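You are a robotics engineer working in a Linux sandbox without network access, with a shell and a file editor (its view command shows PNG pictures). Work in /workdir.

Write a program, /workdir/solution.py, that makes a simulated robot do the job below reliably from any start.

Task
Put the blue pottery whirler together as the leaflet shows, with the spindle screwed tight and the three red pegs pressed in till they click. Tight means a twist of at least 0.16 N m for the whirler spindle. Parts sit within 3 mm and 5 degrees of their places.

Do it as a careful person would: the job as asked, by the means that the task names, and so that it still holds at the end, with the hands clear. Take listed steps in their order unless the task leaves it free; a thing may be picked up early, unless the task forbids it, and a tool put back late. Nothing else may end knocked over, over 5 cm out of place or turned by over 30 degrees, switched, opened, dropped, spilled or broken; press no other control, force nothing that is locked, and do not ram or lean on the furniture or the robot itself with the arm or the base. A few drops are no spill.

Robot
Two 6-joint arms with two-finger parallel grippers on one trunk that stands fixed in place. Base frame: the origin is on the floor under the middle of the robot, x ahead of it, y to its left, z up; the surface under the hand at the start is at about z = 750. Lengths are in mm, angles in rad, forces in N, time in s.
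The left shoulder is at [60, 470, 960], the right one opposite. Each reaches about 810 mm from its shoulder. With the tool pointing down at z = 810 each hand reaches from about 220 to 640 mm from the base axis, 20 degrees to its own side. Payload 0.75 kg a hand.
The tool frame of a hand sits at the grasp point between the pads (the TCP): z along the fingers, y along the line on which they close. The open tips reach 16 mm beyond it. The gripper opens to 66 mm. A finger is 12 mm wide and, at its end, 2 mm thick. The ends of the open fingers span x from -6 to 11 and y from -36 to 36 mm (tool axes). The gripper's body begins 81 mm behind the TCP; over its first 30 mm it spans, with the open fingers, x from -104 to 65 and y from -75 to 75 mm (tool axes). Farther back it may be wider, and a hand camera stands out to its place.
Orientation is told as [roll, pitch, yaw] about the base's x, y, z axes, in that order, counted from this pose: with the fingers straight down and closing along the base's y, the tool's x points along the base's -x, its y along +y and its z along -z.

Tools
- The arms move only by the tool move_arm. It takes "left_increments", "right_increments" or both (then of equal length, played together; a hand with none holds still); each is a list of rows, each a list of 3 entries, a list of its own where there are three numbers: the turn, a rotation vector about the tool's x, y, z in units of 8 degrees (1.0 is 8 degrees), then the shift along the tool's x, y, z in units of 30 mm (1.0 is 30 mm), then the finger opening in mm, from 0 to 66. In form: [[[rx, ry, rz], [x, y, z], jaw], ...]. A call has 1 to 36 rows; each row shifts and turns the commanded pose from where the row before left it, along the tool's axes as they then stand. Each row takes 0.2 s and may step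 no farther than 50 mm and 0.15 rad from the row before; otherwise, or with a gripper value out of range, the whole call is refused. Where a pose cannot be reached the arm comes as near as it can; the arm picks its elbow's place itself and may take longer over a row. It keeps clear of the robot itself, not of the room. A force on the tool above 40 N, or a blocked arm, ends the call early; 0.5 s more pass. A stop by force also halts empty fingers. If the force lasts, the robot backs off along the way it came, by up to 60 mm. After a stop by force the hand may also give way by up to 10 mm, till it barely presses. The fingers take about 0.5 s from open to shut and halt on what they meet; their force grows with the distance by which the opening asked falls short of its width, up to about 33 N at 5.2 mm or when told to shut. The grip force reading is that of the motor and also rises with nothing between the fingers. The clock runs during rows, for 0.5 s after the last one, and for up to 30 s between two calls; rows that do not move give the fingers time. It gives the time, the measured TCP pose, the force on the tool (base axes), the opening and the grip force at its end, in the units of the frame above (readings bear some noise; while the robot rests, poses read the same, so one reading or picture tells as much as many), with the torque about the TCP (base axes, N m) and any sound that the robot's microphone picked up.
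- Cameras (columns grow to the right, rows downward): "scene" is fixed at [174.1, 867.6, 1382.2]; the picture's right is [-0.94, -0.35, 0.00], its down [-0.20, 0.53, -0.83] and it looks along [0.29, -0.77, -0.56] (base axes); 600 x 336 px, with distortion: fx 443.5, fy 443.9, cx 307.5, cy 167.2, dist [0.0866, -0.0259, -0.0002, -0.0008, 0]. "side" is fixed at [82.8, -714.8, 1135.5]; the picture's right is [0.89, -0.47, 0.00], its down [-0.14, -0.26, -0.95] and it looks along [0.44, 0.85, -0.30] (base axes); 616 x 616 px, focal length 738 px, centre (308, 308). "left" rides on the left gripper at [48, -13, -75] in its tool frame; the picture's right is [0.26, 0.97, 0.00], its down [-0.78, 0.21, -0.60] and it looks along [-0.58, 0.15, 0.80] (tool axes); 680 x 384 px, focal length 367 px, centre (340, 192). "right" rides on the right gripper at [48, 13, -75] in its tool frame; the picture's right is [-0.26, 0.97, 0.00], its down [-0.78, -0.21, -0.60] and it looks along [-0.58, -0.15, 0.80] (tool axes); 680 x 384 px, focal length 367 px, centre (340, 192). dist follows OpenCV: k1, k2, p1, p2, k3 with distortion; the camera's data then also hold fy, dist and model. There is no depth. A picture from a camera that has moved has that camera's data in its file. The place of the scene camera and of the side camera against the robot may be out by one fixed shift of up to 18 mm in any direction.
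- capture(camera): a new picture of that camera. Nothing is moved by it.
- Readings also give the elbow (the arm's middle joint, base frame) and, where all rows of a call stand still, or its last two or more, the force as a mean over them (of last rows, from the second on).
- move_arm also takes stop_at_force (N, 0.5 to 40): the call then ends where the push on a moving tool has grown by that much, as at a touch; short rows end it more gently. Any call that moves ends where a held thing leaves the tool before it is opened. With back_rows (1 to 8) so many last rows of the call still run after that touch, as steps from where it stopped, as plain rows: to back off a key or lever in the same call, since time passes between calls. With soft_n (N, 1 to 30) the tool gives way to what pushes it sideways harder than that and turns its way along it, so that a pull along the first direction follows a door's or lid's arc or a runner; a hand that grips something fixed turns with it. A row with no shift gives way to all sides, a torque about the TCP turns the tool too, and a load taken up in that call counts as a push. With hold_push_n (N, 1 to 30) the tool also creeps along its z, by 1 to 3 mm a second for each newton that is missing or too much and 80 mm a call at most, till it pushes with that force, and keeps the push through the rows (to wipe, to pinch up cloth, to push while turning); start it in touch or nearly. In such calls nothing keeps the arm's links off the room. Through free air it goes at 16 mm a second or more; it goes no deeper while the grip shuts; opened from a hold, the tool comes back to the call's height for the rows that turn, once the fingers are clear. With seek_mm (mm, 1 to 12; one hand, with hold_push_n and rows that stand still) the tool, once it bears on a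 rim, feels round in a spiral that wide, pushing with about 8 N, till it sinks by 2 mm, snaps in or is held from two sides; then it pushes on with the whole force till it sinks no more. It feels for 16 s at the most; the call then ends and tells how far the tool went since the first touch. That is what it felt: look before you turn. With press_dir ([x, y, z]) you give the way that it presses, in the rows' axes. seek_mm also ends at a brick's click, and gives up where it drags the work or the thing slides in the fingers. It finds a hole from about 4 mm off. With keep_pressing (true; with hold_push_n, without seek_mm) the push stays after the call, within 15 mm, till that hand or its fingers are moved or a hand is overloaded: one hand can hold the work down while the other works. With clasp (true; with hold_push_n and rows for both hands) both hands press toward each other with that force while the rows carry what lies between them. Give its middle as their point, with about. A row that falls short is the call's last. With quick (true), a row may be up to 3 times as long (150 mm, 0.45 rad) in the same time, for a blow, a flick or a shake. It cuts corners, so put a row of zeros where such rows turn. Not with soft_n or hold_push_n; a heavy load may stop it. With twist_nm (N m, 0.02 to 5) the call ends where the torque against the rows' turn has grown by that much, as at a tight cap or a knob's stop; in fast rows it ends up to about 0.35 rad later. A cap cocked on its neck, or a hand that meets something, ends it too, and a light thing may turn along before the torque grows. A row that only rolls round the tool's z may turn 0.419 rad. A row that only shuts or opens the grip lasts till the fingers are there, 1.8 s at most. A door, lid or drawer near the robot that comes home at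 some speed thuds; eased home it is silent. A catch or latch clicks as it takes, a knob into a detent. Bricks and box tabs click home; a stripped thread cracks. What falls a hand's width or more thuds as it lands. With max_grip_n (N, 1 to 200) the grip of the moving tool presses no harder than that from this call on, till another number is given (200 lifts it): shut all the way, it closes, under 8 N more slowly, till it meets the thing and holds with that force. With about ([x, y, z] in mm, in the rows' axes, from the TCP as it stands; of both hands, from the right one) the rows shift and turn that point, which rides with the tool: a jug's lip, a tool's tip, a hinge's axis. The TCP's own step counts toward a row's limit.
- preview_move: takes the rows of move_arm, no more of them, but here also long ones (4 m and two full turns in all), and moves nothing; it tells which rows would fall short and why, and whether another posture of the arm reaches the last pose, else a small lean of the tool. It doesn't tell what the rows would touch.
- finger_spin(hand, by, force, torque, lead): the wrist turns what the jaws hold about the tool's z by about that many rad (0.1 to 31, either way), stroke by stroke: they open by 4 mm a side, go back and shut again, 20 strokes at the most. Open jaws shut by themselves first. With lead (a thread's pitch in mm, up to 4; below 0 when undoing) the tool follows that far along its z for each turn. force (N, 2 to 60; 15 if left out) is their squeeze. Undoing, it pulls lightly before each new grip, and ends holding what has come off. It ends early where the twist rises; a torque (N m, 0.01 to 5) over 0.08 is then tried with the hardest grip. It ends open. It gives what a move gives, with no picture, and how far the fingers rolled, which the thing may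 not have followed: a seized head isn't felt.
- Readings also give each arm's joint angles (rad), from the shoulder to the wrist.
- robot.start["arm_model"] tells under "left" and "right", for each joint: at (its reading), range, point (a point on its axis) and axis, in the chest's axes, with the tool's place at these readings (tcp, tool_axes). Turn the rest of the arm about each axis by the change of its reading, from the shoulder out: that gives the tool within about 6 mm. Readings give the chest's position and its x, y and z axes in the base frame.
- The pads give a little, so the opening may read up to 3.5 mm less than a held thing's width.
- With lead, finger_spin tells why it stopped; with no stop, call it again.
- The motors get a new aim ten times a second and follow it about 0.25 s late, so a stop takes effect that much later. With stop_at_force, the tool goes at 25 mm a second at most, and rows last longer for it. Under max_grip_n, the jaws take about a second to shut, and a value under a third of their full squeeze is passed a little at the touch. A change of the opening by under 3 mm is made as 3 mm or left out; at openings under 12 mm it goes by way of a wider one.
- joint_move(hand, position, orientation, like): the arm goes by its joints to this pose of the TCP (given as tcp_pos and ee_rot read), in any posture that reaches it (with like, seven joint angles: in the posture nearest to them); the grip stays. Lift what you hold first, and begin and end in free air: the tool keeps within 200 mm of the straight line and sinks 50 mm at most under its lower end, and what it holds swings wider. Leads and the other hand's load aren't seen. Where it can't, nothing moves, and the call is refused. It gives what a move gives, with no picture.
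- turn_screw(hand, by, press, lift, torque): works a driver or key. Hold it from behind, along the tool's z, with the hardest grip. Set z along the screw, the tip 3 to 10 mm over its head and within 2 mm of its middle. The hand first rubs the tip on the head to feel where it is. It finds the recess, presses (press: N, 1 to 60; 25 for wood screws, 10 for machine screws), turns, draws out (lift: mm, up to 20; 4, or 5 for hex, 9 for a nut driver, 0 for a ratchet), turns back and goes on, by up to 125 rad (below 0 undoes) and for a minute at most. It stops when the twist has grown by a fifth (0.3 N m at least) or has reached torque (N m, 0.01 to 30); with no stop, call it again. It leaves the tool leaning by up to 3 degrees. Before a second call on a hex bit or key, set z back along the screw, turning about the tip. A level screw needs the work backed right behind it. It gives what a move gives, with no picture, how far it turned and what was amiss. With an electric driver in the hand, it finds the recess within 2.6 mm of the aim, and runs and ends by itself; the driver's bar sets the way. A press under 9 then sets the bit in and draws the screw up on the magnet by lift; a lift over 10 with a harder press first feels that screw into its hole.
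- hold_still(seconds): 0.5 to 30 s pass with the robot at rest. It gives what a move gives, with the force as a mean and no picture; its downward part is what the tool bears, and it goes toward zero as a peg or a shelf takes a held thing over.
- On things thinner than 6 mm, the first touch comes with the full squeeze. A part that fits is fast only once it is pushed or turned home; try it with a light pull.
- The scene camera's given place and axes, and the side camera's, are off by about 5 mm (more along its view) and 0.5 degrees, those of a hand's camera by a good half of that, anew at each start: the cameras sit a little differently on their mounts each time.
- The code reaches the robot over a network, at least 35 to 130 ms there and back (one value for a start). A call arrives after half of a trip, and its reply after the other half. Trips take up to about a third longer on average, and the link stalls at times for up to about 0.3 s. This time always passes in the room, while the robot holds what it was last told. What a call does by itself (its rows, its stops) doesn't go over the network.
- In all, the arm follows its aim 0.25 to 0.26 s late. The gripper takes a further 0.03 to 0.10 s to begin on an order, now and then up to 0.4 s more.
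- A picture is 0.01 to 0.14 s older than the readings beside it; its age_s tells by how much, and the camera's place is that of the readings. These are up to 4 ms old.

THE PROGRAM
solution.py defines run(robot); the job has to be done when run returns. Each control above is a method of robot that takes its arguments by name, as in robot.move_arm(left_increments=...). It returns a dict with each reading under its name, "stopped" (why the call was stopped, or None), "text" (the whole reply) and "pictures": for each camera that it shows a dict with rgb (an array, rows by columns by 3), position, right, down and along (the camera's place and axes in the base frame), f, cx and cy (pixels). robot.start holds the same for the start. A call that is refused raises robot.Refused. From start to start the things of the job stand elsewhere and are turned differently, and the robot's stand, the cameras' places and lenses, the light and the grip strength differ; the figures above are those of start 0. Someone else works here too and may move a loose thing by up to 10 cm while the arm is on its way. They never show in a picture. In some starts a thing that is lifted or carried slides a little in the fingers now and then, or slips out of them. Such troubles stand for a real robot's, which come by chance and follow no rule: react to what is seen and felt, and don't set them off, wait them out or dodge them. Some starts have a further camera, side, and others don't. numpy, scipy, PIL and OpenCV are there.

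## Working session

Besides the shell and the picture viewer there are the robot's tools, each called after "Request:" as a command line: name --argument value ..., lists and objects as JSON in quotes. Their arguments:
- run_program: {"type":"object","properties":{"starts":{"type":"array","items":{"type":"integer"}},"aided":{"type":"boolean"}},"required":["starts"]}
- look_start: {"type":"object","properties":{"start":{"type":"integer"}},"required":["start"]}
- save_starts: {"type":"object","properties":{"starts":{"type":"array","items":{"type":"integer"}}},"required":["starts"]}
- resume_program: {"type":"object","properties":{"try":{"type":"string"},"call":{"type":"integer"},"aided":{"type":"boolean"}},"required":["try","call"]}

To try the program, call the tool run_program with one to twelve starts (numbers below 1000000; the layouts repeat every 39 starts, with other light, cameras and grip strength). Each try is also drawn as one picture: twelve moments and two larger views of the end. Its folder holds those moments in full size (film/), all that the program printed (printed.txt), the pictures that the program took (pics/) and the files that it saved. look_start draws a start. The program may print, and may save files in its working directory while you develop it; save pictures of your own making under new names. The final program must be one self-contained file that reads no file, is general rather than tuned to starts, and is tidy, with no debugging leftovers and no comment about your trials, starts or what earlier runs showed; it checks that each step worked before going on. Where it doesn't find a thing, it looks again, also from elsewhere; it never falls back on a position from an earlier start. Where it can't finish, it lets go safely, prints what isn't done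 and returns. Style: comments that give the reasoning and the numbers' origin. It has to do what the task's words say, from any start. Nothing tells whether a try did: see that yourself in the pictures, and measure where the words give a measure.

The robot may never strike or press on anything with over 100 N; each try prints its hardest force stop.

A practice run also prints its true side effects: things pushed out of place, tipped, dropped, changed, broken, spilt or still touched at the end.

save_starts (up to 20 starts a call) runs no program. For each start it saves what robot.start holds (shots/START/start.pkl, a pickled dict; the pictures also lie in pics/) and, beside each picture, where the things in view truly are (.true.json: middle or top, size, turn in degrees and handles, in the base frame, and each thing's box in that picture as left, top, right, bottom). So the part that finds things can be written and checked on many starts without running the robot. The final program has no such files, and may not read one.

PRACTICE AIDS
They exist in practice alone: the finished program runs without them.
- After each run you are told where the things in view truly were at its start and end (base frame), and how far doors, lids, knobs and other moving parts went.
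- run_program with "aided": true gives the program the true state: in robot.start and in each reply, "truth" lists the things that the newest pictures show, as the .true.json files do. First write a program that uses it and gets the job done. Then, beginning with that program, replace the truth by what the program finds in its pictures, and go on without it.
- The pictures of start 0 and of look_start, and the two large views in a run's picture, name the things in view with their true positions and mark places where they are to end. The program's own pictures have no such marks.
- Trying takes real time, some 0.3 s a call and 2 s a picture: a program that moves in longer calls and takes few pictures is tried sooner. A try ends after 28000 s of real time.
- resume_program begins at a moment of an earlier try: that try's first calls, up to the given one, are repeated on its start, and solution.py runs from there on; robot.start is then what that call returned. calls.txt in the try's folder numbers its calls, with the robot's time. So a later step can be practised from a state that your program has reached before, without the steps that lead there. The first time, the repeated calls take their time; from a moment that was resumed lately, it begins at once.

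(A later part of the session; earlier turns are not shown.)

```bash
cd /workdir; cat src/p0* src/p1* src/p2*
```

```text
"""Put the pottery whirler together as its leaflet shows.

Order of the leaflet: foot, spindle (screwed in), washer, ball ring, washer,
head, three pegs (pressed in).

The arms are soft and their readings are degrees off, so the program first
calibrates each arm and its camera by looking at the foot from several sides.
Parts are found by fitting the edges of their models to the hand cameras'
pictures: on the table before each grip, in the fingers before each fitting,
and on the whirler afterwards. Lengths are in mm, angles in rad, forces in N.
A pose is a 4 x 4 matrix in the base frame; most helpers take stacks of them.
"""
import copy
import itertools

import cv2
import numpy as np
from numpy.linalg import inv, norm
from scipy.spatial.transform import Rotation

X, Y, Z = np.eye(3)
DEG = np.pi / 180
TABLE = 750.0  # The task's table height; calibration makes it exact by definition.


class Trouble(Exception):
    """A step did not work out; the caller looks again and retries, or gives up."""


class Lost(Exception):
    """The job cannot be finished."""


class Missing(Trouble):
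    """A part has to be looked for anew."""

    def __init__(self, thing, why='is not where it was'):
        super().__init__(f'the {thing.shape.name} {why}')
        self.thing = thing


class Hemmed(Missing):
    """No grip can get at a part."""


# ------------------------------------------------------------------ geometry

def unit(v):
    return v / np.maximum(norm(v, axis=-1, keepdims=True), 1e-12)


def shift(v):
    v = np.asarray(v, float)
    pose = np.tile(np.eye(4), v.shape[:-1] + (1, 1))
    pose[..., :3, 3] = v
    return pose


def turn(axis, angle=1.0):
    vector = np.asarray(axis, float) * np.asarray(angle, float)[..., None]
    pose = shift(np.zeros(vector.shape))
    matrices = Rotation.from_rotvec(vector.reshape(-1, 3)).as_matrix()
    pose[..., :3, :3] = matrices.reshape(vector.shape + (3,))
    return pose


def frame(axes, origin):
    """The pose whose axes are nearest to the given (rounded) columns."""
    u, _, vt = np.linalg.svd(axes)
    pose = shift(origin)
    pose[:3, :3] = u @ vt
    return pose


def spot(pose):
    return pose[..., :3, 3]


def carry(pose, points):
    return points @ np.swapaxes(pose[..., :3, :3], -1, -2) + pose[..., None, :3, 3]


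def nudge(pose, step):
    """Shift a pose by step[:3] and turn it about its origin by step[3:] (base axes)."""
    moved = turn(step[..., 3:]) @ pose
    moved[..., :3, 3] = spot(pose) + step[..., :3]
    return moved


def between(start, end):
    """The step with which nudge takes start to end."""
    matrices = end[..., :3, :3] @ np.swapaxes(start[..., :3, :3], -1, -2)
    vector = Rotation.from_matrix(matrices.reshape(-1, 3, 3)).as_rotvec()
    return np.concatenate([spot(end) - spot(start), vector.reshape(matrices.shape[:-1])], -1)


def aligned(place, pose):
    """place, turned about its own z to be as like pose as it can be."""
    m = inv(place) @ pose
    return place @ turn(Z, np.arctan2(m[1, 0] - m[0, 1], m[0, 0] + m[1, 1]))


def lean(pose):
    """The angle between a pose's z and the vertical."""
    return np.arccos(np.clip(pose[..., 2, 2], -1, 1))


def apart(a, b):
    """The level distance between points."""
    return norm((a - b)[..., :2], axis=-1)


def grid(*axes):
    return np.stack(np.meshgrid(*axes, indexing='ij'), -1).reshape(-1, len(axes)).astype(float)


def spread(reach, step):
    """Evenly spaced values from -reach to reach, 0 among them."""
    count = int(reach / step + 1e-6)
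    return np.arange(-count, count + 1) * step


def around(count):
    return np.arange(count) * 2 * np.pi / count


def scattered(total, count):
    """Up to count indices, spread by the golden ratio so that no pattern is missed."""
    return np.unique(np.int32(np.arange(count) * 0.618034 % 1 * total))


def circle(radius, height, count):
    angles = around(count)
    return np.c_[radius * np.cos(angles), radius * np.sin(angles), np.full(count, float(height))]


# ---------------------------------------------------------------- kinematics

# Link lengths, the upper arm's built-in bend and the ranges are those of
# robot.start["arm_model"]. The elbow is kept from stretching and the wrist from
# straightening, because near those singular postures the arm does not follow well.
UPPER_ARM, BEND, FOREARM, HAND = 305.85, 0.196, 300.0, 199.7
LOWEST = np.array([-1.7, -1.6, 0.55, -2.7, 0.28, -2.95])
HIGHEST = np.array([1.7, 1.2, 2.7, 2.7, 2.05, 2.95])
FINGERS_DOWN = turn(Y, np.pi)

# How far an arm may be from its model: joint zeros (the task speaks of 2 to 6
# degrees in all), the camera on its mount (half of 5 mm and 0.5 degrees, with a
# reserve), and the shoulder against the table.
ERROR_SIZES = np.r_[np.array([1.5, 1.5, 1.5, 3, 2, 2.5]) * DEG,
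                    [3.0] * 3, [0.3 * DEG] * 3,
                    1.0, 1.0, 3.0, [0.2 * DEG] * 2, 1e-5]


class Chain:
    """One arm's geometry: as the robot reckons it, and as calibration finds it."""

    def __init__(self, name):
        self.side = s = {'left': -1.0, 'right': 1.0}[name]
        self.shoulder = shift([60, -470 * s, 960])
        # The camera's place on the gripper, as given in the task.
        axes = [[-0.256 * s, 0.9667, 0], [-0.7756, -0.2054 * s, -0.597], [-0.577, -0.1528 * s, 0.8023]]
        self.mount = frame(np.transpose(axes), [48.2, 12.8 * s, -74.7])
        self.error = np.zeros(len(ERROR_SIZES))
        self.shunned = []  # Tool poses that have led to trouble.

    def links(self, q):
        """Elbow, wrist and tool, from the shoulder."""
        upper = turn(Z, self.side * q[..., 0]) @ turn(Y, q[..., 1] + BEND)
        elbow = upper @ shift(Z * UPPER_ARM) @ turn(Y, q[..., 2] - BEND)
        wrist = elbow @ shift(Z * FOREARM) @ turn(Z, self.side * q[..., 3])
        tool = wrist @ turn(Y, q[..., 4]) @ turn(Z, self.side * q[..., 5]) @ shift(Z * HAND)
        return elbow, wrist, tool

    def angles(self, tool):
        """The inverse of links (elbow up, wrist bent forward), and whether it reaches."""
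        wrist = spot(tool) - HAND * tool[..., :3, 2]
        cosine = ((wrist ** 2).sum(-1) - UPPER_ARM ** 2 - FOREARM ** 2) / (2 * UPPER_ARM * FOREARM)
        fold = np.arccos(np.clip(cosine, -1, 1))
        waist = np.arctan2(wrist[..., 1], wrist[..., 0])
        pitch = (np.arctan2(norm(wrist[..., :2], axis=-1), wrist[..., 2])
                 - np.arctan2(FOREARM * np.sin(fold), UPPER_ARM + FOREARM * np.cos(fold)))
        rest = turn(Y, -pitch - fold) @ turn(Z, -waist) @ tool
        return np.stack([self.side * waist, pitch - BEND, fold + BEND,
                         self.side * np.arctan2(rest[..., 1, 2], rest[..., 0, 2]), lean(rest),
                         self.side * np.arctan2(rest[..., 2, 1], -rest[..., 2, 0])], -1)

    def told(self, q):
        """The tool pose that the robot would report at these joint readings."""
        return self.shoulder @ self.links(q)[2]

    def untold(self, pose):
        return self.angles(inv(self.shoulder) @ pose)

    def base(self, error=None):
        return nudge(self.shoulder, (self.error if error is None else error)[12:])

    def tool(self, q, error=None):
        """Where the tool truly is at these joint readings."""
        error = self.error if error is None else error
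        return self.base(error) @ self.links(q + error[:6])[2]

    def lens(self, error=None):
        """The camera in the tool's frame."""
        return nudge(self.mount, (self.error if error is None else error)[6:12])

    def camera(self, q, error=None):
        return self.tool(q, error) @ self.lens(error)

    def solve(self, tool):
        """The joint readings at which the tool truly has this pose."""
        return self.angles(inv(self.base()) @ tool) - self.error[:6]

    def leeway(self, q):
        """How far inside the allowed ranges a posture lies; below 0 it is out."""
        room = np.minimum(q - LOWEST, HIGHEST - q).min(-1)
        return np.where(q[..., 2] + self.error[2] > BEND + 0.2, room, -1.0)


# -------------------------------------------------------------- part models

class Piece:
    """A convex (radius, height) profile, turned about z or swept along an outline."""

    def __init__(self, profile, outline=None, at=(0, 0), step=3.0):
        self.profile = np.array(profile, float)
        self.at = np.r_[at, 0.0]
        self.round = outline is None
        if self.round:
            count = 72 if self.profile[:, 0].max() > 30 else 32
            # Slightly enlarged, so that the polygon's sides straddle the circle.
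            outline = circle(1 + (np.pi / count) ** 2 / 2.5, 0, count)[:, :2]
        outline = np.array(outline, float)
        sides = np.roll(outline, -1, 0) - outline
        self.walls = unit(np.c_[sides[:, 1], -sides[:, 0]])
        self.widths = (self.walls * outline).sum(1)
        runs = np.roll(self.profile, -1, 0) - self.profile
        faces = unit(np.c_[runs[:, 1], -runs[:, 0]])
        real = self.profile[:, 0] + np.roll(self.profile[:, 0], -1) > 0  # The axis is no face.
        self.faces, self.levels = faces[real], (faces * self.profile).sum(1)[real]
        corners = np.array([np.c_[outline * r, np.full(len(outline), z)] for r, z in self.profile])
        normals = unit(np.array([np.c_[self.walls * a, np.full(len(outline), b)] for a, b in faces]))
        edges = []  # Point, direction, and the normals of the two faces that meet there.
        for i, j in np.ndindex(corners.shape[:2]):
            start = corners[i, j]
            for end, other in ((corners[i, (j + 1) % len(outline)], normals[i - 1, j]),
                               (corners[(i + 1) % len(corners), j], normals[i, j - 1])):
                length = norm(end - start)
                if length > 0.3 and normals[i, j] @ other < 0.99999 and norm((start + end)[:2]) > 0.2:
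                    count = max(1, int(length / step + 0.43))
                    edges += [(self.at + start + (end - start) * (k + 0.5) / count,
                               (end - start) / length, normals[i, j], other) for k in range(count)]
        self.edges = np.array(edges)
        # Convex bits that together make up the piece: one for each side, if it has a bore.
        sectors = np.concatenate([corners, np.roll(corners, 1, 1)]).swapaxes(0, 1) + self.at
        self.bits = sectors if self.profile[:, 0].min() > 0 else sectors.reshape(1, -1, 3)

    def distance(self, points):
        """At most the distance to the surface; below 0 inside."""
        points = points - self.at
        if self.round:
            radius = np.hypot(points[..., 0], points[..., 1])
        else:
            radius = (points[..., :2] @ self.walls.T - self.widths).max(-1) + 1
        return (np.stack([radius, points[..., 2]], -1) @ self.faces.T - self.levels).max(-1)


def rod(*profile, **options):
    """A piece without a bore, from the outer points of its profile."""
    return Piece([(0, profile[0][1]), *profile, (0, profile[-1][1])], **options)


def block(half_x, half_y, bottom, top, angle=0.0, **options):
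    corners = np.array([[1, -1], [1, 1], [-1, 1], [-1, -1]]) * [half_x, half_y]
    return rod((1, bottom), (1, top), outline=corners @ turn(Z, angle)[:2, :2].T, **options)


def drawn_circle(radius, height, at=(0, 0)):
    """Edges for a circle that shows on a top face, such as the dark of a hole."""
    count = int(np.clip(3 * radius, 12, 48))
    points, up = circle(radius, height, count), np.tile(Z, (count, 1))
    return np.stack([points + np.r_[at, 0], unit(np.cross(up, points)), up, -up], 1)


PROBES = np.geomspace(1, 70, 10)[:, None]  # Where along a line of sight a part may hide its own edge.


class Shape:
    """A part's model: its edges for the cameras, its body for keeping clear.

    marks are points on it that show its colour. rests lists how it can lie on
    a flat top (the pose over the touched point, for heading 0); headings is how
    many different headings the search tries.
    """

    def __init__(self, name, pieces, colour=None, marks=(), drawn=(), rests=(np.eye(4),), headings=(0.0,)):
        self.name, self.pieces, self.colour = name, pieces, colour
        self.marks, self.rests, self.headings = np.array(marks, float), np.array(rests), np.array(headings)
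        edges = list(drawn)
        for piece in pieces:
            bare = np.ones(len(piece.edges), bool)
            for other in pieces:
                if other is not piece:
                    bare &= other.distance(piece.edges[:, 0]) > 0.05
            edges.append(piece.edges[bare])
        self.edges = np.vstack(edges)
        # Creases of under 60 degrees are too faint to count on, except as outlines.
        self.sharp = (self.edges[:, 2] * self.edges[:, 3]).sum(1) < 0.52
        self.planes = (self.edges[:, 2:] * self.edges[:, :1]).sum(2)
        self.low, self.high = self.edges[:, 0].min(0), self.edges[:, 0].max(0)
        self.middle = (self.low + self.high) / 2
        self.radius = norm(self.edges[:, 0] - self.middle, axis=1).max()
        self.skin = self.edges[scattered(len(self.edges), 120), 0]
        self.bits = [bit for piece in pieces for bit in piece.bits]

    def distance(self, points):
        return np.min([piece.distance(points) for piece in self.pieces], 0)

    def poses(self, headings):
        return (turn(Z, headings)[:, None] @ self.rests).reshape(-1, 4, 4)

    def tipped(self, poses, angle):
        """These resting poses tipped both ways by an angle, with the lowest point as high as before."""
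        if not angle:
            return poses
        both = poses @ turn(Y, np.array([[-angle], [angle]]))
        rise = carry(poses, self.skin)[..., 2].min(-1) - carry(both, self.skin)[..., 2].min(-1)
        return (shift(rise[..., None] * Z) @ both).reshape(-1, 4, 4)

    def slants(self):
        """Poses about its middle in which it may lie when it has fallen on something."""
        if len(self.headings) > 1:
            turns = (turn(Z, self.headings)[:, None] @ turn(Y, (90 + spread(60, 15)) * DEG)).reshape(-1, 4, 4)
            turns = np.r_[turns, turn(Y, [0, np.pi])]
        else:
            turns = turn(np.concatenate([circle(14 * k * DEG, 0, max(1, 5 * k)) for k in range(4)]))
        return turns @ shift(-self.middle)

    def seen(self, pose, eye, most=None):
        """Points and directions (own frame) of the edges that show from eye."""
        points, along = self.edges[:, 0], self.edges[:, 1]
        eye = carry(inv(pose), eye[None])[0]
        a, b = (self.edges[:, 2:] @ eye > self.planes).T
        shows = np.flatnonzero((a != b) | (a & self.sharp))
        if most:
            shows = shows[scattered(len(shows), most)]
        probes = points[shows, None] + unit(eye - points[shows])[:, None] * PROBES
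        shows = shows[(self.distance(probes) > -0.15).all(1)]
        return points[shows], along[shows]


def lying(height, rise=0.0):
    """A pin-like part on its side, its top end toward +x and raised by the angle rise."""
    return shift(Z * height) @ turn(Y, np.pi / 2 - rise)


# The parts' dimensions were measured in close pictures of them. Foot, head, rings
# and board have their origin in the middle of their underside; spindle and peg
# have it half way along, with z toward the end that is up in the whirler.
FOOT_TOP, FOOT_BOSS = 42.0, 24.0
SPINDLE_TIP, HEX_BOTTOM, HEX_TOP, SPINDLE_TOP = -37.0, -28.0, -12.0, 37.0
PEG_TIP, PEG_SHOULDER, PEG_TOP = -21.0, -10.2, 21.0
HEAD_TOP, HUB = 40.0, 21.0
BOSSES = circle(56, HEAD_TOP, 3)
BOARD_TOP, POST_TOP = 18.0, 26.0
POSTS = np.array([[x, -30, POST_TOP] for x in (-90, -15, 60)], float)

FOOT = Shape(
    'foot',
    [rod((68, 0), (68, 13.3), (61, 19.7), (50, 23.6), (36, 26.4), (24, 28.3)),
     Piece([(6.7, 27), (FOOT_BOSS, 27), (FOOT_BOSS, 39.5), (21.8, FOOT_TOP), (6.7, FOOT_TOP)])],
    'blue', np.r_[circle(58, 21, 10), circle(36, 27, 6)], [drawn_circle(5.24, 39.5)])
# The spindle lies on its hexagon. Its shaft rests on the same top (8 degrees
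# down), or on the board's edge (12 degrees up), where it may have rolled onto a corner.
SPINDLE = Shape(
    'spindle',
    [rod((1, HEX_BOTTOM), (1, HEX_TOP), outline=carry(turn(Z, np.pi / 6), circle(17.32, 0, 6))[:, :2]),
     rod((8.1, HEX_TOP - 0.5), (8.1, 35), (6.1, SPINDLE_TOP)),
     rod((4.6, SPINDLE_TIP), (4.6, HEX_BOTTOM + 0.5))],
    'grey', np.outer([0, -22, -16, -8, 8, 16, 24, 32], Z), [drawn_circle(6.1, SPINDLE_TOP)],
    rests=[lying(13.3, -8 * DEG), lying(21, 12 * DEG), lying(22.5, 12 * DEG) @ turn(Z, 30 * DEG)], headings=around(36))
PEG = Shape(
    'peg',
    [rod((8, PEG_SHOULDER), (8, 18.3), (5.3, PEG_TOP)), rod((3, PEG_TIP), (4, -20), (4, PEG_SHOULDER + 0.5))],
    'red', np.outer([3, -7, -2, 8, 13, 18], Z), rests=[lying(8)], headings=around(24))
END_FOR_END = shift((PEG_SHOULDER + PEG_TOP) * Z) @ turn(X, np.pi)  # Leaves a peg's red body where it is.
WASHER = Shape(
    'washer', [Piece([(8.5, 1), (9.5, 0), (18.4, 0), (19, 0.6), (19, 6.4), (18.4, 7), (9.5, 7), (8.5, 6)])],
    'grey', circle(16, 7, 10))
# The ball ring's cage is 5.3 thick; its balls stand out to 8.
BALL_RING = Shape(
    'ball ring', [Piece([(8.5, 1.35), (18.4, 1.35), (19, 1.95), (19, 6.05), (18.4, 6.65), (8.5, 6.65)])],
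    'warm', circle(17.5, 6.65, 10))
THICKNESS = {WASHER: 7.0, BALL_RING: 8.0}
# The head's round pieces are searched for first, because they need no heading.
RIM = Shape('rim', [Piece([(66, 26), (80, 26), (80, HEAD_TOP), (66, HEAD_TOP)]), rod((HUB, 0), (HUB, HEAD_TOP))],
            'grey', np.r_[[HEAD_TOP * Z], circle(14, HEAD_TOP, 3), circle(70, HEAD_TOP, 12)])
HEAD = Shape(
    'head',
    RIM.pieces
    + [block(23.5, 3.65, 30, HEAD_TOP, angle, at=middle[:2], step=5)
       for angle, middle in zip(around(3), -circle(43, 0, 3))]
    + [block(14, 3.65, 30, HEAD_TOP, angle, at=middle[:2], step=5)
       for angle, middle in zip(around(3), circle(33.5, 0, 3))]
    + [Piece([(4.8, 26), (11, 26), (11, HEAD_TOP), (4.8, HEAD_TOP)], at=boss[:2]) for boss in BOSSES],
    'grey', RIM.marks, headings=around(90)[:30])
BOARD = Shape(
    'board', [block(125, 60, 0, BOARD_TOP, step=8)]
    + [rod((14, BOARD_TOP), (14, POST_TOP), (6, POST_TOP + 5), at=post[:2], step=30) for post in POSTS],
    drawn=[drawn_circle(r, BOARD_TOP, (x, 30)) for x, r in ((-90, 4.6), (-30, 4.6), (30, 4.6), (95, 5.3))],
    headings=around(120))
# The leaflet is 420 wide and 306 tall, and leans back by 30 degrees from its lower edge.
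LEANING = shift(5 * Z) @ turn(Y, 30 * DEG)
SHEET = Shape('sheet', [block(1, 210, 0, 306, step=14)], 'grey', grid([-1], spread(200, 50), [12, 150]),
              rests=[LEANING], headings=spread(21, 3) * DEG)
LEAFLET = Shape('leaflet', [block(70, 210, 0, 306, at=(69, 0), step=14)])  # With the stand behind it.

# A finger as its outline in the hand's camera gives it: corners as x, distance out
# from the jaw's face, z. It is a wedge whose middle lies 2.6 off the tool's axis,
# with a round lump at its root.
PAD_X, FINGERTIP, OPEN = 2.6, 16.0, 66.0
WEDGE = np.array([[PAD_X + side * x, out, z] for side in (-1, 1) for x, out, z in
                  ((5.1, 0, FINGERTIP), (5.1, 2.8, FINGERTIP), (28.5, 6.8, -62), (22, 34.3, -62))])
LUMP = np.array([[x, out, z] for out in (8, 34) for x, z in ((0, -48), (24, -45), (32, -53), (34, -66), (0, -66))])


def both_fingers(points, width):
    return np.array([(points + Y * width / 2) * [1, side, 1] for side in (-1, 1)])


class Group:
    """Things that stand together, as one model to fit; its frame is that of the first."""

    colour = None

    def __init__(self, things):
        self.members = [(thing.shape, inv(things[0].pose) @ thing.pose) for thing in things]

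    def seen(self, pose, eye):
        edges, inner_eye = [], carry(inv(pose), eye[None])
        for shape, place in self.members:
            points, along = shape.seen(pose @ place, eye)
            edges.append((carry(place, points), along @ place[:3, :3].T))
        points, along = (np.concatenate(column) for column in zip(*edges))
        probes = points[:, None] + unit(inner_eye - points)[:, None] * PROBES
        shows = np.all([shape.distance(carry(inv(place), probes)) > -0.5 for shape, place in self.members], (0, 2))
        return points[shows], along[shows]


class OpenFingers:
    """The open fingers as a model to fit: they show how the camera sits on its hand."""

    colour = None

    @staticmethod
    def seen(pose, eye, most=None):
        eye = carry(inv(pose), eye[None])
        points, along = [], []
        for corners in both_fingers(WEDGE, OPEN):
            rays = corners - eye
            outline = corners[cv2.convexHull(np.float32(rays[:, :2] / rays[:, 2:]), returnPoints=False)[:, 0]]
            for start, end in zip(outline, np.roll(outline, -1, 0)):
                points += list(np.linspace(start, end, 2 + int(norm(end - start) ** 0.7 * 2.5))[1:-1])
                along += [unit(end - start)] * (len(points) - len(along))
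        near_tip = np.flatnonzero(np.array(points)[:, 2] > -30)
        if most:
            near_tip = near_tip[scattered(len(near_tip), most)]
        return np.array(points)[near_tip], np.array(along)[near_tip]
```

```bash
cd /workdir; cat src/p3* src/p4*
```

```text
# -------------------------------------------------------------------- vision

GLARE = 248  # Pixels this bright have lost their colour.


class View:
    """A hand camera's picture, and where that camera stood."""

    def __init__(self, picture, arm):
        self.arm, self.width, self.load = arm, arm.width, copy.copy(arm.load)
        told = frame(np.c_[picture['right'], picture['down'], picture['along']], picture['position'])
        self.q = arm.untold(told @ inv(arm.mount))
        self.rgb = picture['rgb']
        self.focal, self.centre = picture['f'], np.array([picture['cx'], picture['cy']]) - 0.5
        self.size = np.array(self.rgb.shape[1::-1])
        self.place()

    def place(self):
        """Take up the arm's present calibration, and blank out the fingers."""
        self.camera, self.tool = self.arm.camera(self.q), self.arm.tool(self.q)
        self.eye = spot(self.camera)
        self.free, self.maps = self.between_fingers(self.arm, self.width), {}
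        self.heeded = np.ones_like(self.free)  # Where edges count.

    def between_fingers(self, arm, width=OPEN, load=None):
        """The pixels that an arm's fingers, and what they hold, leave free in its camera."""
        mask, tool = np.ones(self.rgb.shape[:2], np.uint8), self.camera @ inv(arm.lens())
        for corners in (*both_fingers(WEDGE, width), *both_fingers(LUMP, width)):
            self.blank(mask, carry(tool, corners))
        for bit in load.shape.bits if load else []:
            self.blank(mask, carry(tool @ load.pose, bit))
        return mask

    def blank(self, mask, points, margin=3):
        points = points[(points - self.eye) @ self.camera[:3, 2] > 5]
        if len(points):
            outline = cv2.convexHull(np.int32(np.clip(self.project(points), -5000, 5000).round()))
            cv2.fillConvexPoly(mask, outline, 0)
            cv2.polylines(mask, [outline], True, 0, 2 * margin + 1)

    def beside(self, things, load=True):
        """The free pixels that none of these things covers, nor the load."""
        mask = self.between_fingers(self.arm, self.width, self.load if load else None)
        for thing in things:
            for bit in thing.shape.bits:
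                self.blank(mask, carry(thing.pose, bit))
        return mask

    def past(self, things, load=True):
        """This view, for what shows beside these things and the load."""
        view = copy.copy(self)
        view.free, view.maps = self.beside(things, load), {}
        return view

    def only(self, colour):
        """This view without the edges that lie away from a colour."""
        view = copy.copy(self)
        view.heeded, view.maps = cv2.dilate(np.uint8(self.colour(colour) > 0.5), np.ones((5, 5))), {}
        return view

    def pixels(self, local):
        return local[..., :2] / np.maximum(local[..., 2:], 1) * self.focal + self.centre

    def project(self, points):
        return self.pixels((points - self.eye) @ self.camera[:3, :3])

    def look_up(self, image, pixels, outside=0):
        u, v = np.moveaxis(np.clip(pixels + 0.5, 2, self.size - 3).astype(int), -1, 0)
        return np.where((u > 2) & (v > 2) & (u < self.size[0] - 3) & (v < self.size[1] - 3), image[v, u], outside)

    def shows(self, points):
        return self.look_up(self.free, self.project(points)) > 0

    def tints(self):
        """Per pixel, log(red / blue) and log(red / green): these ignore brightness."""
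        red, green, blue = np.log(cv2.blur(self.rgb, (3, 3)).astype(np.float32) + 8).transpose(2, 0, 1)
        return red - blue, red - green

    def wood(self):
        """Tints from the middle of the work area, most of which is bare table."""
        points = grid(np.arange(280, 620, 8), np.arange(-220, 340, 8), [TABLE])
        pixels = self.project(points[self.shows(points)])
        pixels = pixels[self.look_up(self.rgb[..., 0], pixels) < GLARE]
        return np.array([self.look_up(tint, pixels) for tint in self.tints()])

    def colour(self, name):
        """How well each pixel has a colour (0 to 1), judged against the table's wood."""
        if name not in self.maps:
            warmth, redness = (tint - wood for tint, wood in zip(self.tints(), self.arm.wood))
            margin = {'blue': -0.6 - warmth, 'red': redness - 0.4,
                      'grey': np.minimum(-0.15 - warmth, warmth + 1.0),
                      'warm': np.minimum(warmth + 0.15, 0.4 - redness)}[name]  # Wood and brass.
            fits = np.clip(0.5 + margin * 6, 0, 1)
            if name in ('grey', 'warm'):  # In glare, wood and metal look alike.
                fits[self.rgb[..., :2].min(2) >= GLARE] = 0.55
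            self.maps[name] = np.where(self.free, fits, 0.3).astype(np.float32)
        return self.maps[name]

    def red_overlap(self, pose):
        """The pixels in which a peg's red body and the red round about it coincide, and those in either."""
        body, pin = PEG.bits
        masks = np.ones((3,) + self.free.shape, np.uint8)
        for mask, points in zip(masks, (body, pin, (body - body.mean(0)) * 2.2 + body.mean(0))):
            self.blank(mask, carry(pose, points), 0)
        body, pin, near = (masks == 0) & (self.free > 0)
        if carry(inv(pose), self.eye[None])[0, 2] < PEG_SHOULDER:  # The pin stands in front.
            body &= ~pin
        red = near & (self.colour('red') > 0.5)
        return (body & red).sum(), (body | red).sum()

    def stark(self):
        """The picture with departures from the wood's colour stressed, and shadows on it subdued."""
        if 'stark' not in self.maps:
            warmth, redness = self.arm.wood
            wood = unit(np.exp([0, -redness, -warmth]))
            self.maps['stark'] = self.rgb @ np.float32(2 * np.eye(3) - 1.3 * np.outer(wood, wood))
        return self.maps['stark']

    def edge_maps(self, slack):
        """For eight directions, how clear an edge runs that way within slack pixels."""
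        if 0 not in self.maps:
            smooth = cv2.GaussianBlur(self.stark(), (0, 0), 0.8)
            dx, dy = cv2.Sobel(smooth, -1, 1, 0, scale=1 / 8), cv2.Sobel(smooth, -1, 0, 1, scale=1 / 8)
            xx, xy, yy = (dx * dx).sum(2), (dx * dy).sum(2), (dy * dy).sum(2)
            across = [s * s * xx - 2 * s * c * xy + c * c * yy for c, s, _ in np.float32(circle(1, 0, 16)[:8])]
            # Wood grain and noise stay under 3 grey levels a pixel; 15 is a sure edge.
            strength = np.clip((np.sqrt(xx + yy) - 3) / 12, 0, 1) * self.free * self.heeded
            self.maps[0] = np.uint8([255 * strength * np.clip(a / (xx + yy + 1), 0, 1) ** 4 for a in across])
        if slack not in self.maps:
            wide, narrow = (cv2.getStructuringElement(cv2.MORPH_ELLIPSE, (2 * r + 1,) * 2) for r in (slack, slack // 2))
            maps = np.array([cv2.dilate(m, wide) // 2 + cv2.dilate(m, narrow) // 2 for m in self.maps[0]])
            maps[:, self.free == 0] = maps[:, [0, -1]] = maps[:, :, [0, -1]] = 70  # Unseen: neither for nor against.
            self.maps[slack] = maps
        return self.maps[slack]

    def rate(self, shape, poses, offsets, slack):
        """Scores (0 to 1) for each pose at each offset; edges may be slack mm off."""
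        middle = offsets.mean(0)
        pixels = self.focal * slack / norm(spot(poses[0]) + middle - self.eye)
        maps = self.edge_maps(int(np.clip(round(pixels), 1, 12)))
        axes = self.camera[:3, :3]
        moves = np.float32(offsets @ axes)[:, None]

        def indices(points):
            local = np.float32((points - self.eye) @ axes) + moves
            scale = self.focal / np.maximum(local[..., 2], 1)
            return [np.clip(local[..., k] * scale + np.float32(self.centre[k] + 0.5), 0, self.size[k] - 1).astype(int)
                    for k in (1, 0)]

        scores = []
        for pose in poses:
            points, along = shape.seen(pose, self.eye - middle, 90)
            points, along = carry(pose, points), along @ pose[:3, :3].T
            du, dv = (self.project(points + middle + along) - self.project(points + middle)).T
            ways = np.round(np.arctan2(dv, du) * 8 / np.pi).astype(int) % 8
            score = maps[(ways, *indices(points))].mean(1) / 255
            if shape.colour:
                score = 0.7 * score + 0.3 * self.colour(shape.colour)[tuple(indices(carry(pose, shape.marks)))].mean(1)
            scores.append(score)
        return np.array(scores)

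    def edges(self, points, along, reach):
        """Look reach pixels to both sides of model edges for the picture's edge.

        Gives the normals in the picture, how far along them the edge lies, its
        contrast, and whether the place can be seen at all.
        """
        pixels = self.project(points)
        tangents = unit(self.project(points + 0.2 * along) - pixels)
        normals = np.c_[-tangents[:, 1], tangents[:, 0]]
        steps = spread(reach + 1.5, 0.5)
        where = (pixels[:, None, None] + steps[:, None, None] * normals[:, None, None]
                 + spread(1.5, 1.5)[:, None] * tangents[:, None, None])
        samples = cv2.remap(self.stark(), np.float32(where.reshape(len(points), -1, 2)), None, cv2.INTER_LINEAR,
                            borderMode=cv2.BORDER_REPLICATE)
        profile = samples.reshape(where.shape[:3] + (3,)).mean(2)
        slope = norm(profile[:, 4:] - profile[:, :-4], axis=2)
        before, here, after, steps = slope[:, :-2], slope[:, 1:-1], slope[:, 2:], steps[3:-3]
        peaks = here * (here >= before) * (here > after) * self.look_up(self.heeded, where[:, 3:-3, 1])
        best = np.arange(len(points)), (peaks * np.exp(-0.8 * (steps / reach) ** 2)).argmax(1)
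        bend = np.minimum(before[best] - 2 * here[best] + after[best], -1e-6)
        offsets = steps[best[1]] + np.clip(0.25 * (before[best] - after[best]) / bend, -0.5, 0.5)
        clear = self.look_up(self.free, pixels) * self.look_up(self.free, pixels + offsets[:, None] * normals)
        return normals, offsets, peaks[best] * clear, clear > 0


def doubt(sizes, axes=np.eye(4)):
    """The information matrix of a pose known to these sizes (mm, degrees) along axes."""
    rotation = np.kron(np.eye(2), axes[:3, :3])
    return rotation @ np.diag((np.array(sizes, float) * ([1] * 3 + [DEG] * 3)) ** -2.0) @ rotation.T


class Fit:
    """A model drawn onto the edges in some views, starting from a guess.

    match is the share of its visible edges that the pictures confirm, visible the
    share that is in view, tint how well the colour agrees, and knowledge the
    information that the edges gave.
    """

    def __init__(self, shape, guess, views, prior, slack=3.0):
        self.shape, self.pose = shape, guess
        widest = np.clip(slack * views[-1].focal / norm(spot(guess) - views[-1].eye), 3, 14)
        for reach in np.r_[np.geomspace(widest, 2, 5), 1.5]:
            rows, offsets, contrast, clear = (np.concatenate(column) for column in
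                                              zip(*[self.compare(view, reach) for view in views]))
            step, drift = np.zeros(6), between(guess, self.pose)
            for _ in range(6):
                # Faint edges count less, and far ones are likely something else's.
                weights = np.clip((contrast - 7) / 14, 0, 1) / (1 + ((offsets - rows @ step) * 4 / reach) ** 2)
                self.knowledge = rows.T @ (rows * weights[:, None])
                step = np.linalg.solve(self.knowledge + prior, rows.T @ (weights * offsets) - prior @ drift)
            self.pose = nudge(self.pose, step)
        self.visible = clear.mean()
        self.match = ((contrast > 10) & (np.abs(offsets - rows @ step) < 1)).sum() / (clear.sum() + 3)
        self.tint = 1.0
        if shape is PEG:
            both, either = np.sum([view.red_overlap(self.pose) for view in views], 0)
            self.tint = both / (either + 5)
        elif shape.colour:
            marks = carry(self.pose, shape.marks)
            tints = [view.look_up(view.colour(shape.colour), view.project(marks))[view.shows(marks)] for view in views]
            self.tint = (np.concatenate(tints).sum() + 0.25) / (sum(map(len, tints)) + 0.5)

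    @property
    def worth(self):
        """What tells rival fits apart; only a peg's colour is clear enough for that."""
        return self.match + self.tint * (self.shape is PEG)

    def compare(self, view, reach):
        points, along = self.shape.seen(self.pose, view.eye)
        points = carry(self.pose, points)
        normals, offsets, contrast, clear = view.edges(points, along @ self.pose[:3, :3].T, reach)
        # How each point's picture moves along its normal as the model shifts and turns.
        local = (points - view.eye) @ view.camera[:3, :3]
        inward = -(normals * local[:, :2]).sum(1) / local[:, 2]
        pull = np.c_[normals, inward] * view.focal / local[:, 2:] @ view.camera[:3, :3].T
        return np.c_[pull, np.cross(points - spot(self.pose), pull)], offsets, contrast, clear


def best_poses(views, shape, poses, offsets, slack, count=3):
    """The best-rated poses that lie clearly apart, as (score, pose)."""
    scores = np.mean([view.rate(shape, poses, offsets, slack) for view in views], 0)
    found = []
    for _ in range(min(count, len(offsets))):
        which, where = np.unravel_index(scores.argmax(), scores.shape)
        found.append((scores[which, where], shift(offsets[where]) @ poses[which]))
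        scores[np.ix_(norm(poses[:, :3, :3] - poses[which, :3, :3], axis=(1, 2)) < 0.6,
                      norm(offsets - offsets[where], axis=1) < 4 * slack)] = 0
    return found


def showing_best(views, masks, points, count):
    """The views that show these points best: most of them, and from near."""
    worth = np.array([view.look_up(mask, view.project(points)).mean() ** 2 / norm(view.eye - points.mean(0))
                      for view, mask in zip(views, masks)])
    return [views[k] for k in np.argsort(-worth)[:count] if worth[k] > 0.25 * worth.max()]


def scan(views, masks, shape, places, step, fallen=False):
    """Guesses (score, pose) for a part from the pixels in masks.

    It rests on one of places, or if it has fallen, it lies aslant with its middle there.
    """
    poses = shape.slants() if fallen else shape.poses(shape.headings)
    middles, pin = places + carry(poses[0], shape.middle[None]), len(shape.headings) > 1
    # The part's colour must show there from most sides; that spares most of the search.
    shown, votes = np.zeros((2, len(views), len(places)))
    for k, (view, mask) in enumerate(zip(views, masks)):
        shown[k] = view.look_up(mask, view.project(middles)) * (norm(middles - view.eye, axis=1) < 560)
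        there = shown[k] > 0
        if pin:
            tint, marks = cv2.dilate(view.colour(shape.colour), np.ones((5, 5))), middles[there, None]
        else:
            tint, marks = view.colour(shape.colour), places[there, None] + carry(poses[0], shape.marks[::2])
        votes[k, there] = view.look_up(tint, view.project(marks), 0.4).mean(1)
    keep = votes.sum(0) > 0.57 * shown.sum(0) + 0.02
    if pin:  # So must edges, close by.
        busy = [view.look_up(cv2.blur(view.edge_maps(0).max(0), (25, 25)), view.project(middles)) for view in views]
        keep &= ((np.array(busy) - 25.0) * shown).sum(0) > 0
    places, shown = places[keep], shown[:, keep]
    # Wood shows round a part on the table, but not round things on the floor.
    round_about = places[:, None] + circle(min(shape.radius, 85) + 8, 0, 8)
    wood = [view.look_up(view.colour('warm'), view.project(round_about), 0.3).mean(1) for view in views]
    keep = fallen | (((np.array(wood) - 0.42) * shown).sum(0) > 0)
    # Which edges show depends on the direction of sight, so the search goes by tiles.
    places, found = places[keep], []
    tiles = np.unique(places // [70, 70, 40 if fallen else 5], axis=0, return_inverse=True)[1].ravel()
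    for tile in np.unique(tiles):
        own = places[tiles == tile]
        best = showing_best(views, masks, np.resize(own, shape.skin.shape) + carry(poses[0], shape.skin), 2)
        found += best_poses(best, shape, poses, own, 0.7 * step, 2) if best else []
    return sorted(found, key=lambda guess: -guess[0])

# ------------------------------------------------------------- keeping clear

class Thing:
    """A part and where it is believed to be; match tells how well the search has borne that out."""

    def __init__(self, shape, pose, match=1.0):
        self.shape, self.pose, self.match = shape, pose, match

    @property
    def middle(self):
        return carry(self.pose, self.shape.middle[None])[0]

    def distance(self, points):
        """Exact enough within 25 mm; farther off, the distance to a ball or box round it."""
        distance = norm(points - self.middle, axis=-1) - self.shape.radius
        near = distance < 100
        if near.any():
            local = carry(inv(self.pose), points[near])
            boxed = np.maximum(self.shape.low - local, local - self.shape.high).max(-1)
            boxed[boxed < 25] = self.shape.distance(local[boxed < 25])
            distance[near] = boxed
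        return distance


def finger_points():
    """Points all over a finger's wedge, closest together at its tip."""
    tips, roots = WEDGE[[0, 1, 4, 5]], WEDGE[[2, 3, 6, 7]]
    shares = np.array([0, 3, 6, 9, 12.5, 16, 20, 24, 29, 35, 42, 50, 58, 68, 78]) / 78
    rings = tips + (roots - tips) * shares[:, None, None]
    return np.concatenate([rings, (rings[:, :2] + rings[:, 2:]) / 2], 1).reshape(-1, 3)


FINGER = np.r_[finger_points(), LUMP]
# The gripper's body in the tool's frame, measured with the other hand's camera:
# the fingers' rail, the camera, the large box opposite it, and the wrist.
BOX = grid([-116, -88, -62], [-24, 0, 24], [-98, -120, -142])
BODY = np.r_[grid([-29, 0, 29], spread(74, 18.5), [-77]), grid([-29, 29], spread(74, 37), [-104]),
             grid([44, 65], [-32, 0, 32], [-74, -96]), BOX, circle(32, -135, 6), circle(32, -170, 6)]
BODY_MARGIN = 7.0  # Covers the gaps between the body's points.
MARGIN = 22.0      # The room kept on the way: a fast arm cuts corners and trails by a centimetre.


def off_line(points, start, end):
    """Distances of points from stretches (one stretch for each set of points)."""
    run, points = (end - start)[:, None], points - start[:, None]
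    share = np.clip((points * run).sum(-1) / (run * run).sum(-1), 0, 1)
    return norm(points - share[..., None] * run, axis=-1)


def off_platform(points):
    """The robot's own platform ends at x = 165 and is 100 higher than the table."""
    return np.maximum(points[..., 0] - 165, points[..., 2] - TABLE - 100)


class Room:
    """What stands on the table, and how a hand gets past it."""

    def __init__(self, things=(), unknown=0.0, wall=None):
        self.things, self.chance = list(things), np.random.default_rng(1)
        self.unknown = unknown  # Things not yet found, or moved since, may lie this high anywhere.
        self.wall = wall        # Till the leaflet is found, it may rise anywhere beyond this x.

    def of(self, shape):
        return [thing for thing in self.things if thing.shape is shape]

    @property
    def front(self):
        """The table is a rectangle that begins at this x or before it: 390 in front of the leaflet."""
        return self.of(LEAFLET)[0].pose[0, 3] - 390

    def distance(self, points, table=True):
        x, _, z = np.moveaxis(points, -1, 0)
        distance = off_platform(points) - 5
        if table:
            # Fingers may come closer to the table than to things: a touch there does no harm.
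            # The layer in which unknown things may lie is not forbidden, but counts as tight.
            height = z - TABLE + 2 + np.clip(z - TABLE + 2, 0, 4)
            distance = np.minimum(distance, np.maximum(height - self.unknown, height * MARGIN / (MARGIN + self.unknown)))
        if self.wall and not self.of(LEAFLET):
            distance = np.minimum(distance, (self.wall - x) * np.cos(30 * DEG) + (z - TABLE) * np.sin(30 * DEG))
        for thing in self.things:
            distance = np.minimum(distance, thing.distance(points))
        return distance

    def clearance(self, arm, q, jaw, load=None):
        """For each posture, the least room round arm, fingers and load."""
        if len(q) > 400:  # In batches, to spare memory.
            jaw = np.broadcast_to(jaw, len(q))
            return np.concatenate([self.clearance(arm, q[k:k + 400], jaw[k:k + 400], load)
                                   for k in range(0, len(q), 400)])
        elbow, wrist, tool = (arm.base() @ link for link in arm.links(q + arm.error[:6]))
        forearm = spot(wrist)[:, None] + (spot(elbow) - spot(wrist))[:, None] * np.array([[0], [0.2], [0.4]])
        fingers = both_fingers(FINGER, np.reshape(jaw, (-1, 1, 1)))
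        points = [np.concatenate([carry(tool, finger) for finger in fingers], 1), carry(tool, BODY), forearm]
        margins = [0, BODY_MARGIN, 50]
        if load:
            points, margins = points + [carry(tool @ load.pose, load.shape.skin)], margins + [0]
        margins = np.repeat(margins, [len(part[0]) for part in points])
        room = (self.distance(np.concatenate(points, 1)) - margins).min(1)
        # The gripper must also stay off its own forearm, upper arm and shoulder, and
        # the robot will not bring it within 22 of the platform, by its own reckoning.
        shoulder = np.tile(spot(arm.shoulder), (len(q), 1))
        slack = np.min([off_line(carry(tool, BOX), spot(elbow), spot(wrist)).min(1) - 42,
                        off_line(points[1], shoulder, spot(elbow)).min(1) - 70,
                        off_line(points[1], shoulder, shoulder - 110 * Z).min(1) - 95,
                        off_platform(carry(arm.told(q), BODY)).min(1) - 22, 100 * (arm.leeway(q) + 0.05)], 0)
        return np.where(slack < 0, np.minimum(slack, room), room)

    @staticmethod
    def low_ways(arm, goal):
        """Ways on which the load goes up, straight across and down, lowest first: a slip leaves it on the table."""
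        shares = np.r_[0, np.linspace(0, 1, 7), 1]
        q = arm.q + np.outer(shares, goal - arm.q)
        tools = arm.tool(q)
        middles = carry(tools @ arm.load.pose, arm.load.shape.middle[None])[:, 0]
        straight = middles[0] + np.outer(shares, middles[-1] - middles[0])
        for rise in range(10, 260, 20):
            lifts = np.minimum(rise, straight[:, 2].max() + rise / 2 - straight[:, 2])
            lifts[[0, -1]] = 0
            way = arm.solve(shift(straight + np.outer(lifts, Z) - middles) @ tools)
            if np.abs(way - q).max() < 0.8:  # Else the wrist would flip.
                yield list(way[1:])

    def ways(self, arm, goal):
        """Ways to try: straight in the joints, arching up from the shoulder, or backing into the open first."""
        if arm.load:
            yield from self.low_ways(arm, goal)
        yield [goal]
        for rise, fold in grid([0.12, 0.25, 0.4], [1, 0]):
            high = np.clip(np.array([arm.q, goal]) + [0, -rise, fold * rise, 0, 0, 0], LOWEST, HIGHEST)
            yield from ([high.mean(0), goal], [high[0], goal], [high[1], goal], [*high, goal])
        exits = []
        for end in (arm.q, goal):
            near = np.clip(end + self.chance.normal(size=(120, 6)) * 55 / LEVERS, LOWEST, HIGHEST)
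            room = [np.minimum(self.clearance(arm, end + share * (near - end), arm.width, arm.load), 70 * share)
                    for share in (0.25, 0.5, 1)]
            exits.append(near[np.argsort(-np.sum(room, 0))[:3]])
        for first, last in itertools.product(*exits):
            middle = (first + last) / 2
            yield from ([first, last, goal], [first, np.r_[middle[0], PARKED[1:3], middle[3:]], last, goal],
                        [first, np.r_[first[0], PARKED[1:]], np.r_[last[0], PARKED[1:]], last, goal])

    def route(self, arm, goal):
        """Postures that lead the arm to goal and the pace that suits them, or None.

        Near a tight end the way may be as tight. Where no way has the full margin,
        half of it will do for an arm that goes slowly.
        """
        ends = self.clearance(arm, np.array([arm.q, goal]), arm.width, arm.load) - 2.5
        if ends[1] < -4:
            return None
        for margin, pace in ((MARGIN, 30 if arm.load else 44), (MARGIN / 2, 14)):
            for way in self.ways(arm, goal):
                steps = np.concatenate([np.linspace(a, b, 3 + int(np.abs((b - a) * LEVERS).sum() / margin))
                                        for a, b in zip([arm.q] + way, way)])
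                from_ends = np.abs((steps[:, None] - [arm.q, goal]) * LEVERS).max(2)
                needed = np.minimum(margin, (ends + margin / 150 * from_ends).min(1))
                if all((self.clearance(arm, steps[part], arm.width, arm.load) >= needed[part]).all()
                       for part in (slice(2, None, 4), slice(None))):
                    return way, pace
        return None


LEVERS = np.array([500, 500, 380, 180, 200, 100])  # Roughly how far the gripper goes per rad of each joint.
PARKED = np.array([0.0, -0.5, 2.0, 0.0, 1.6, 0.0])  # Hand high in front of its own shoulder.
```

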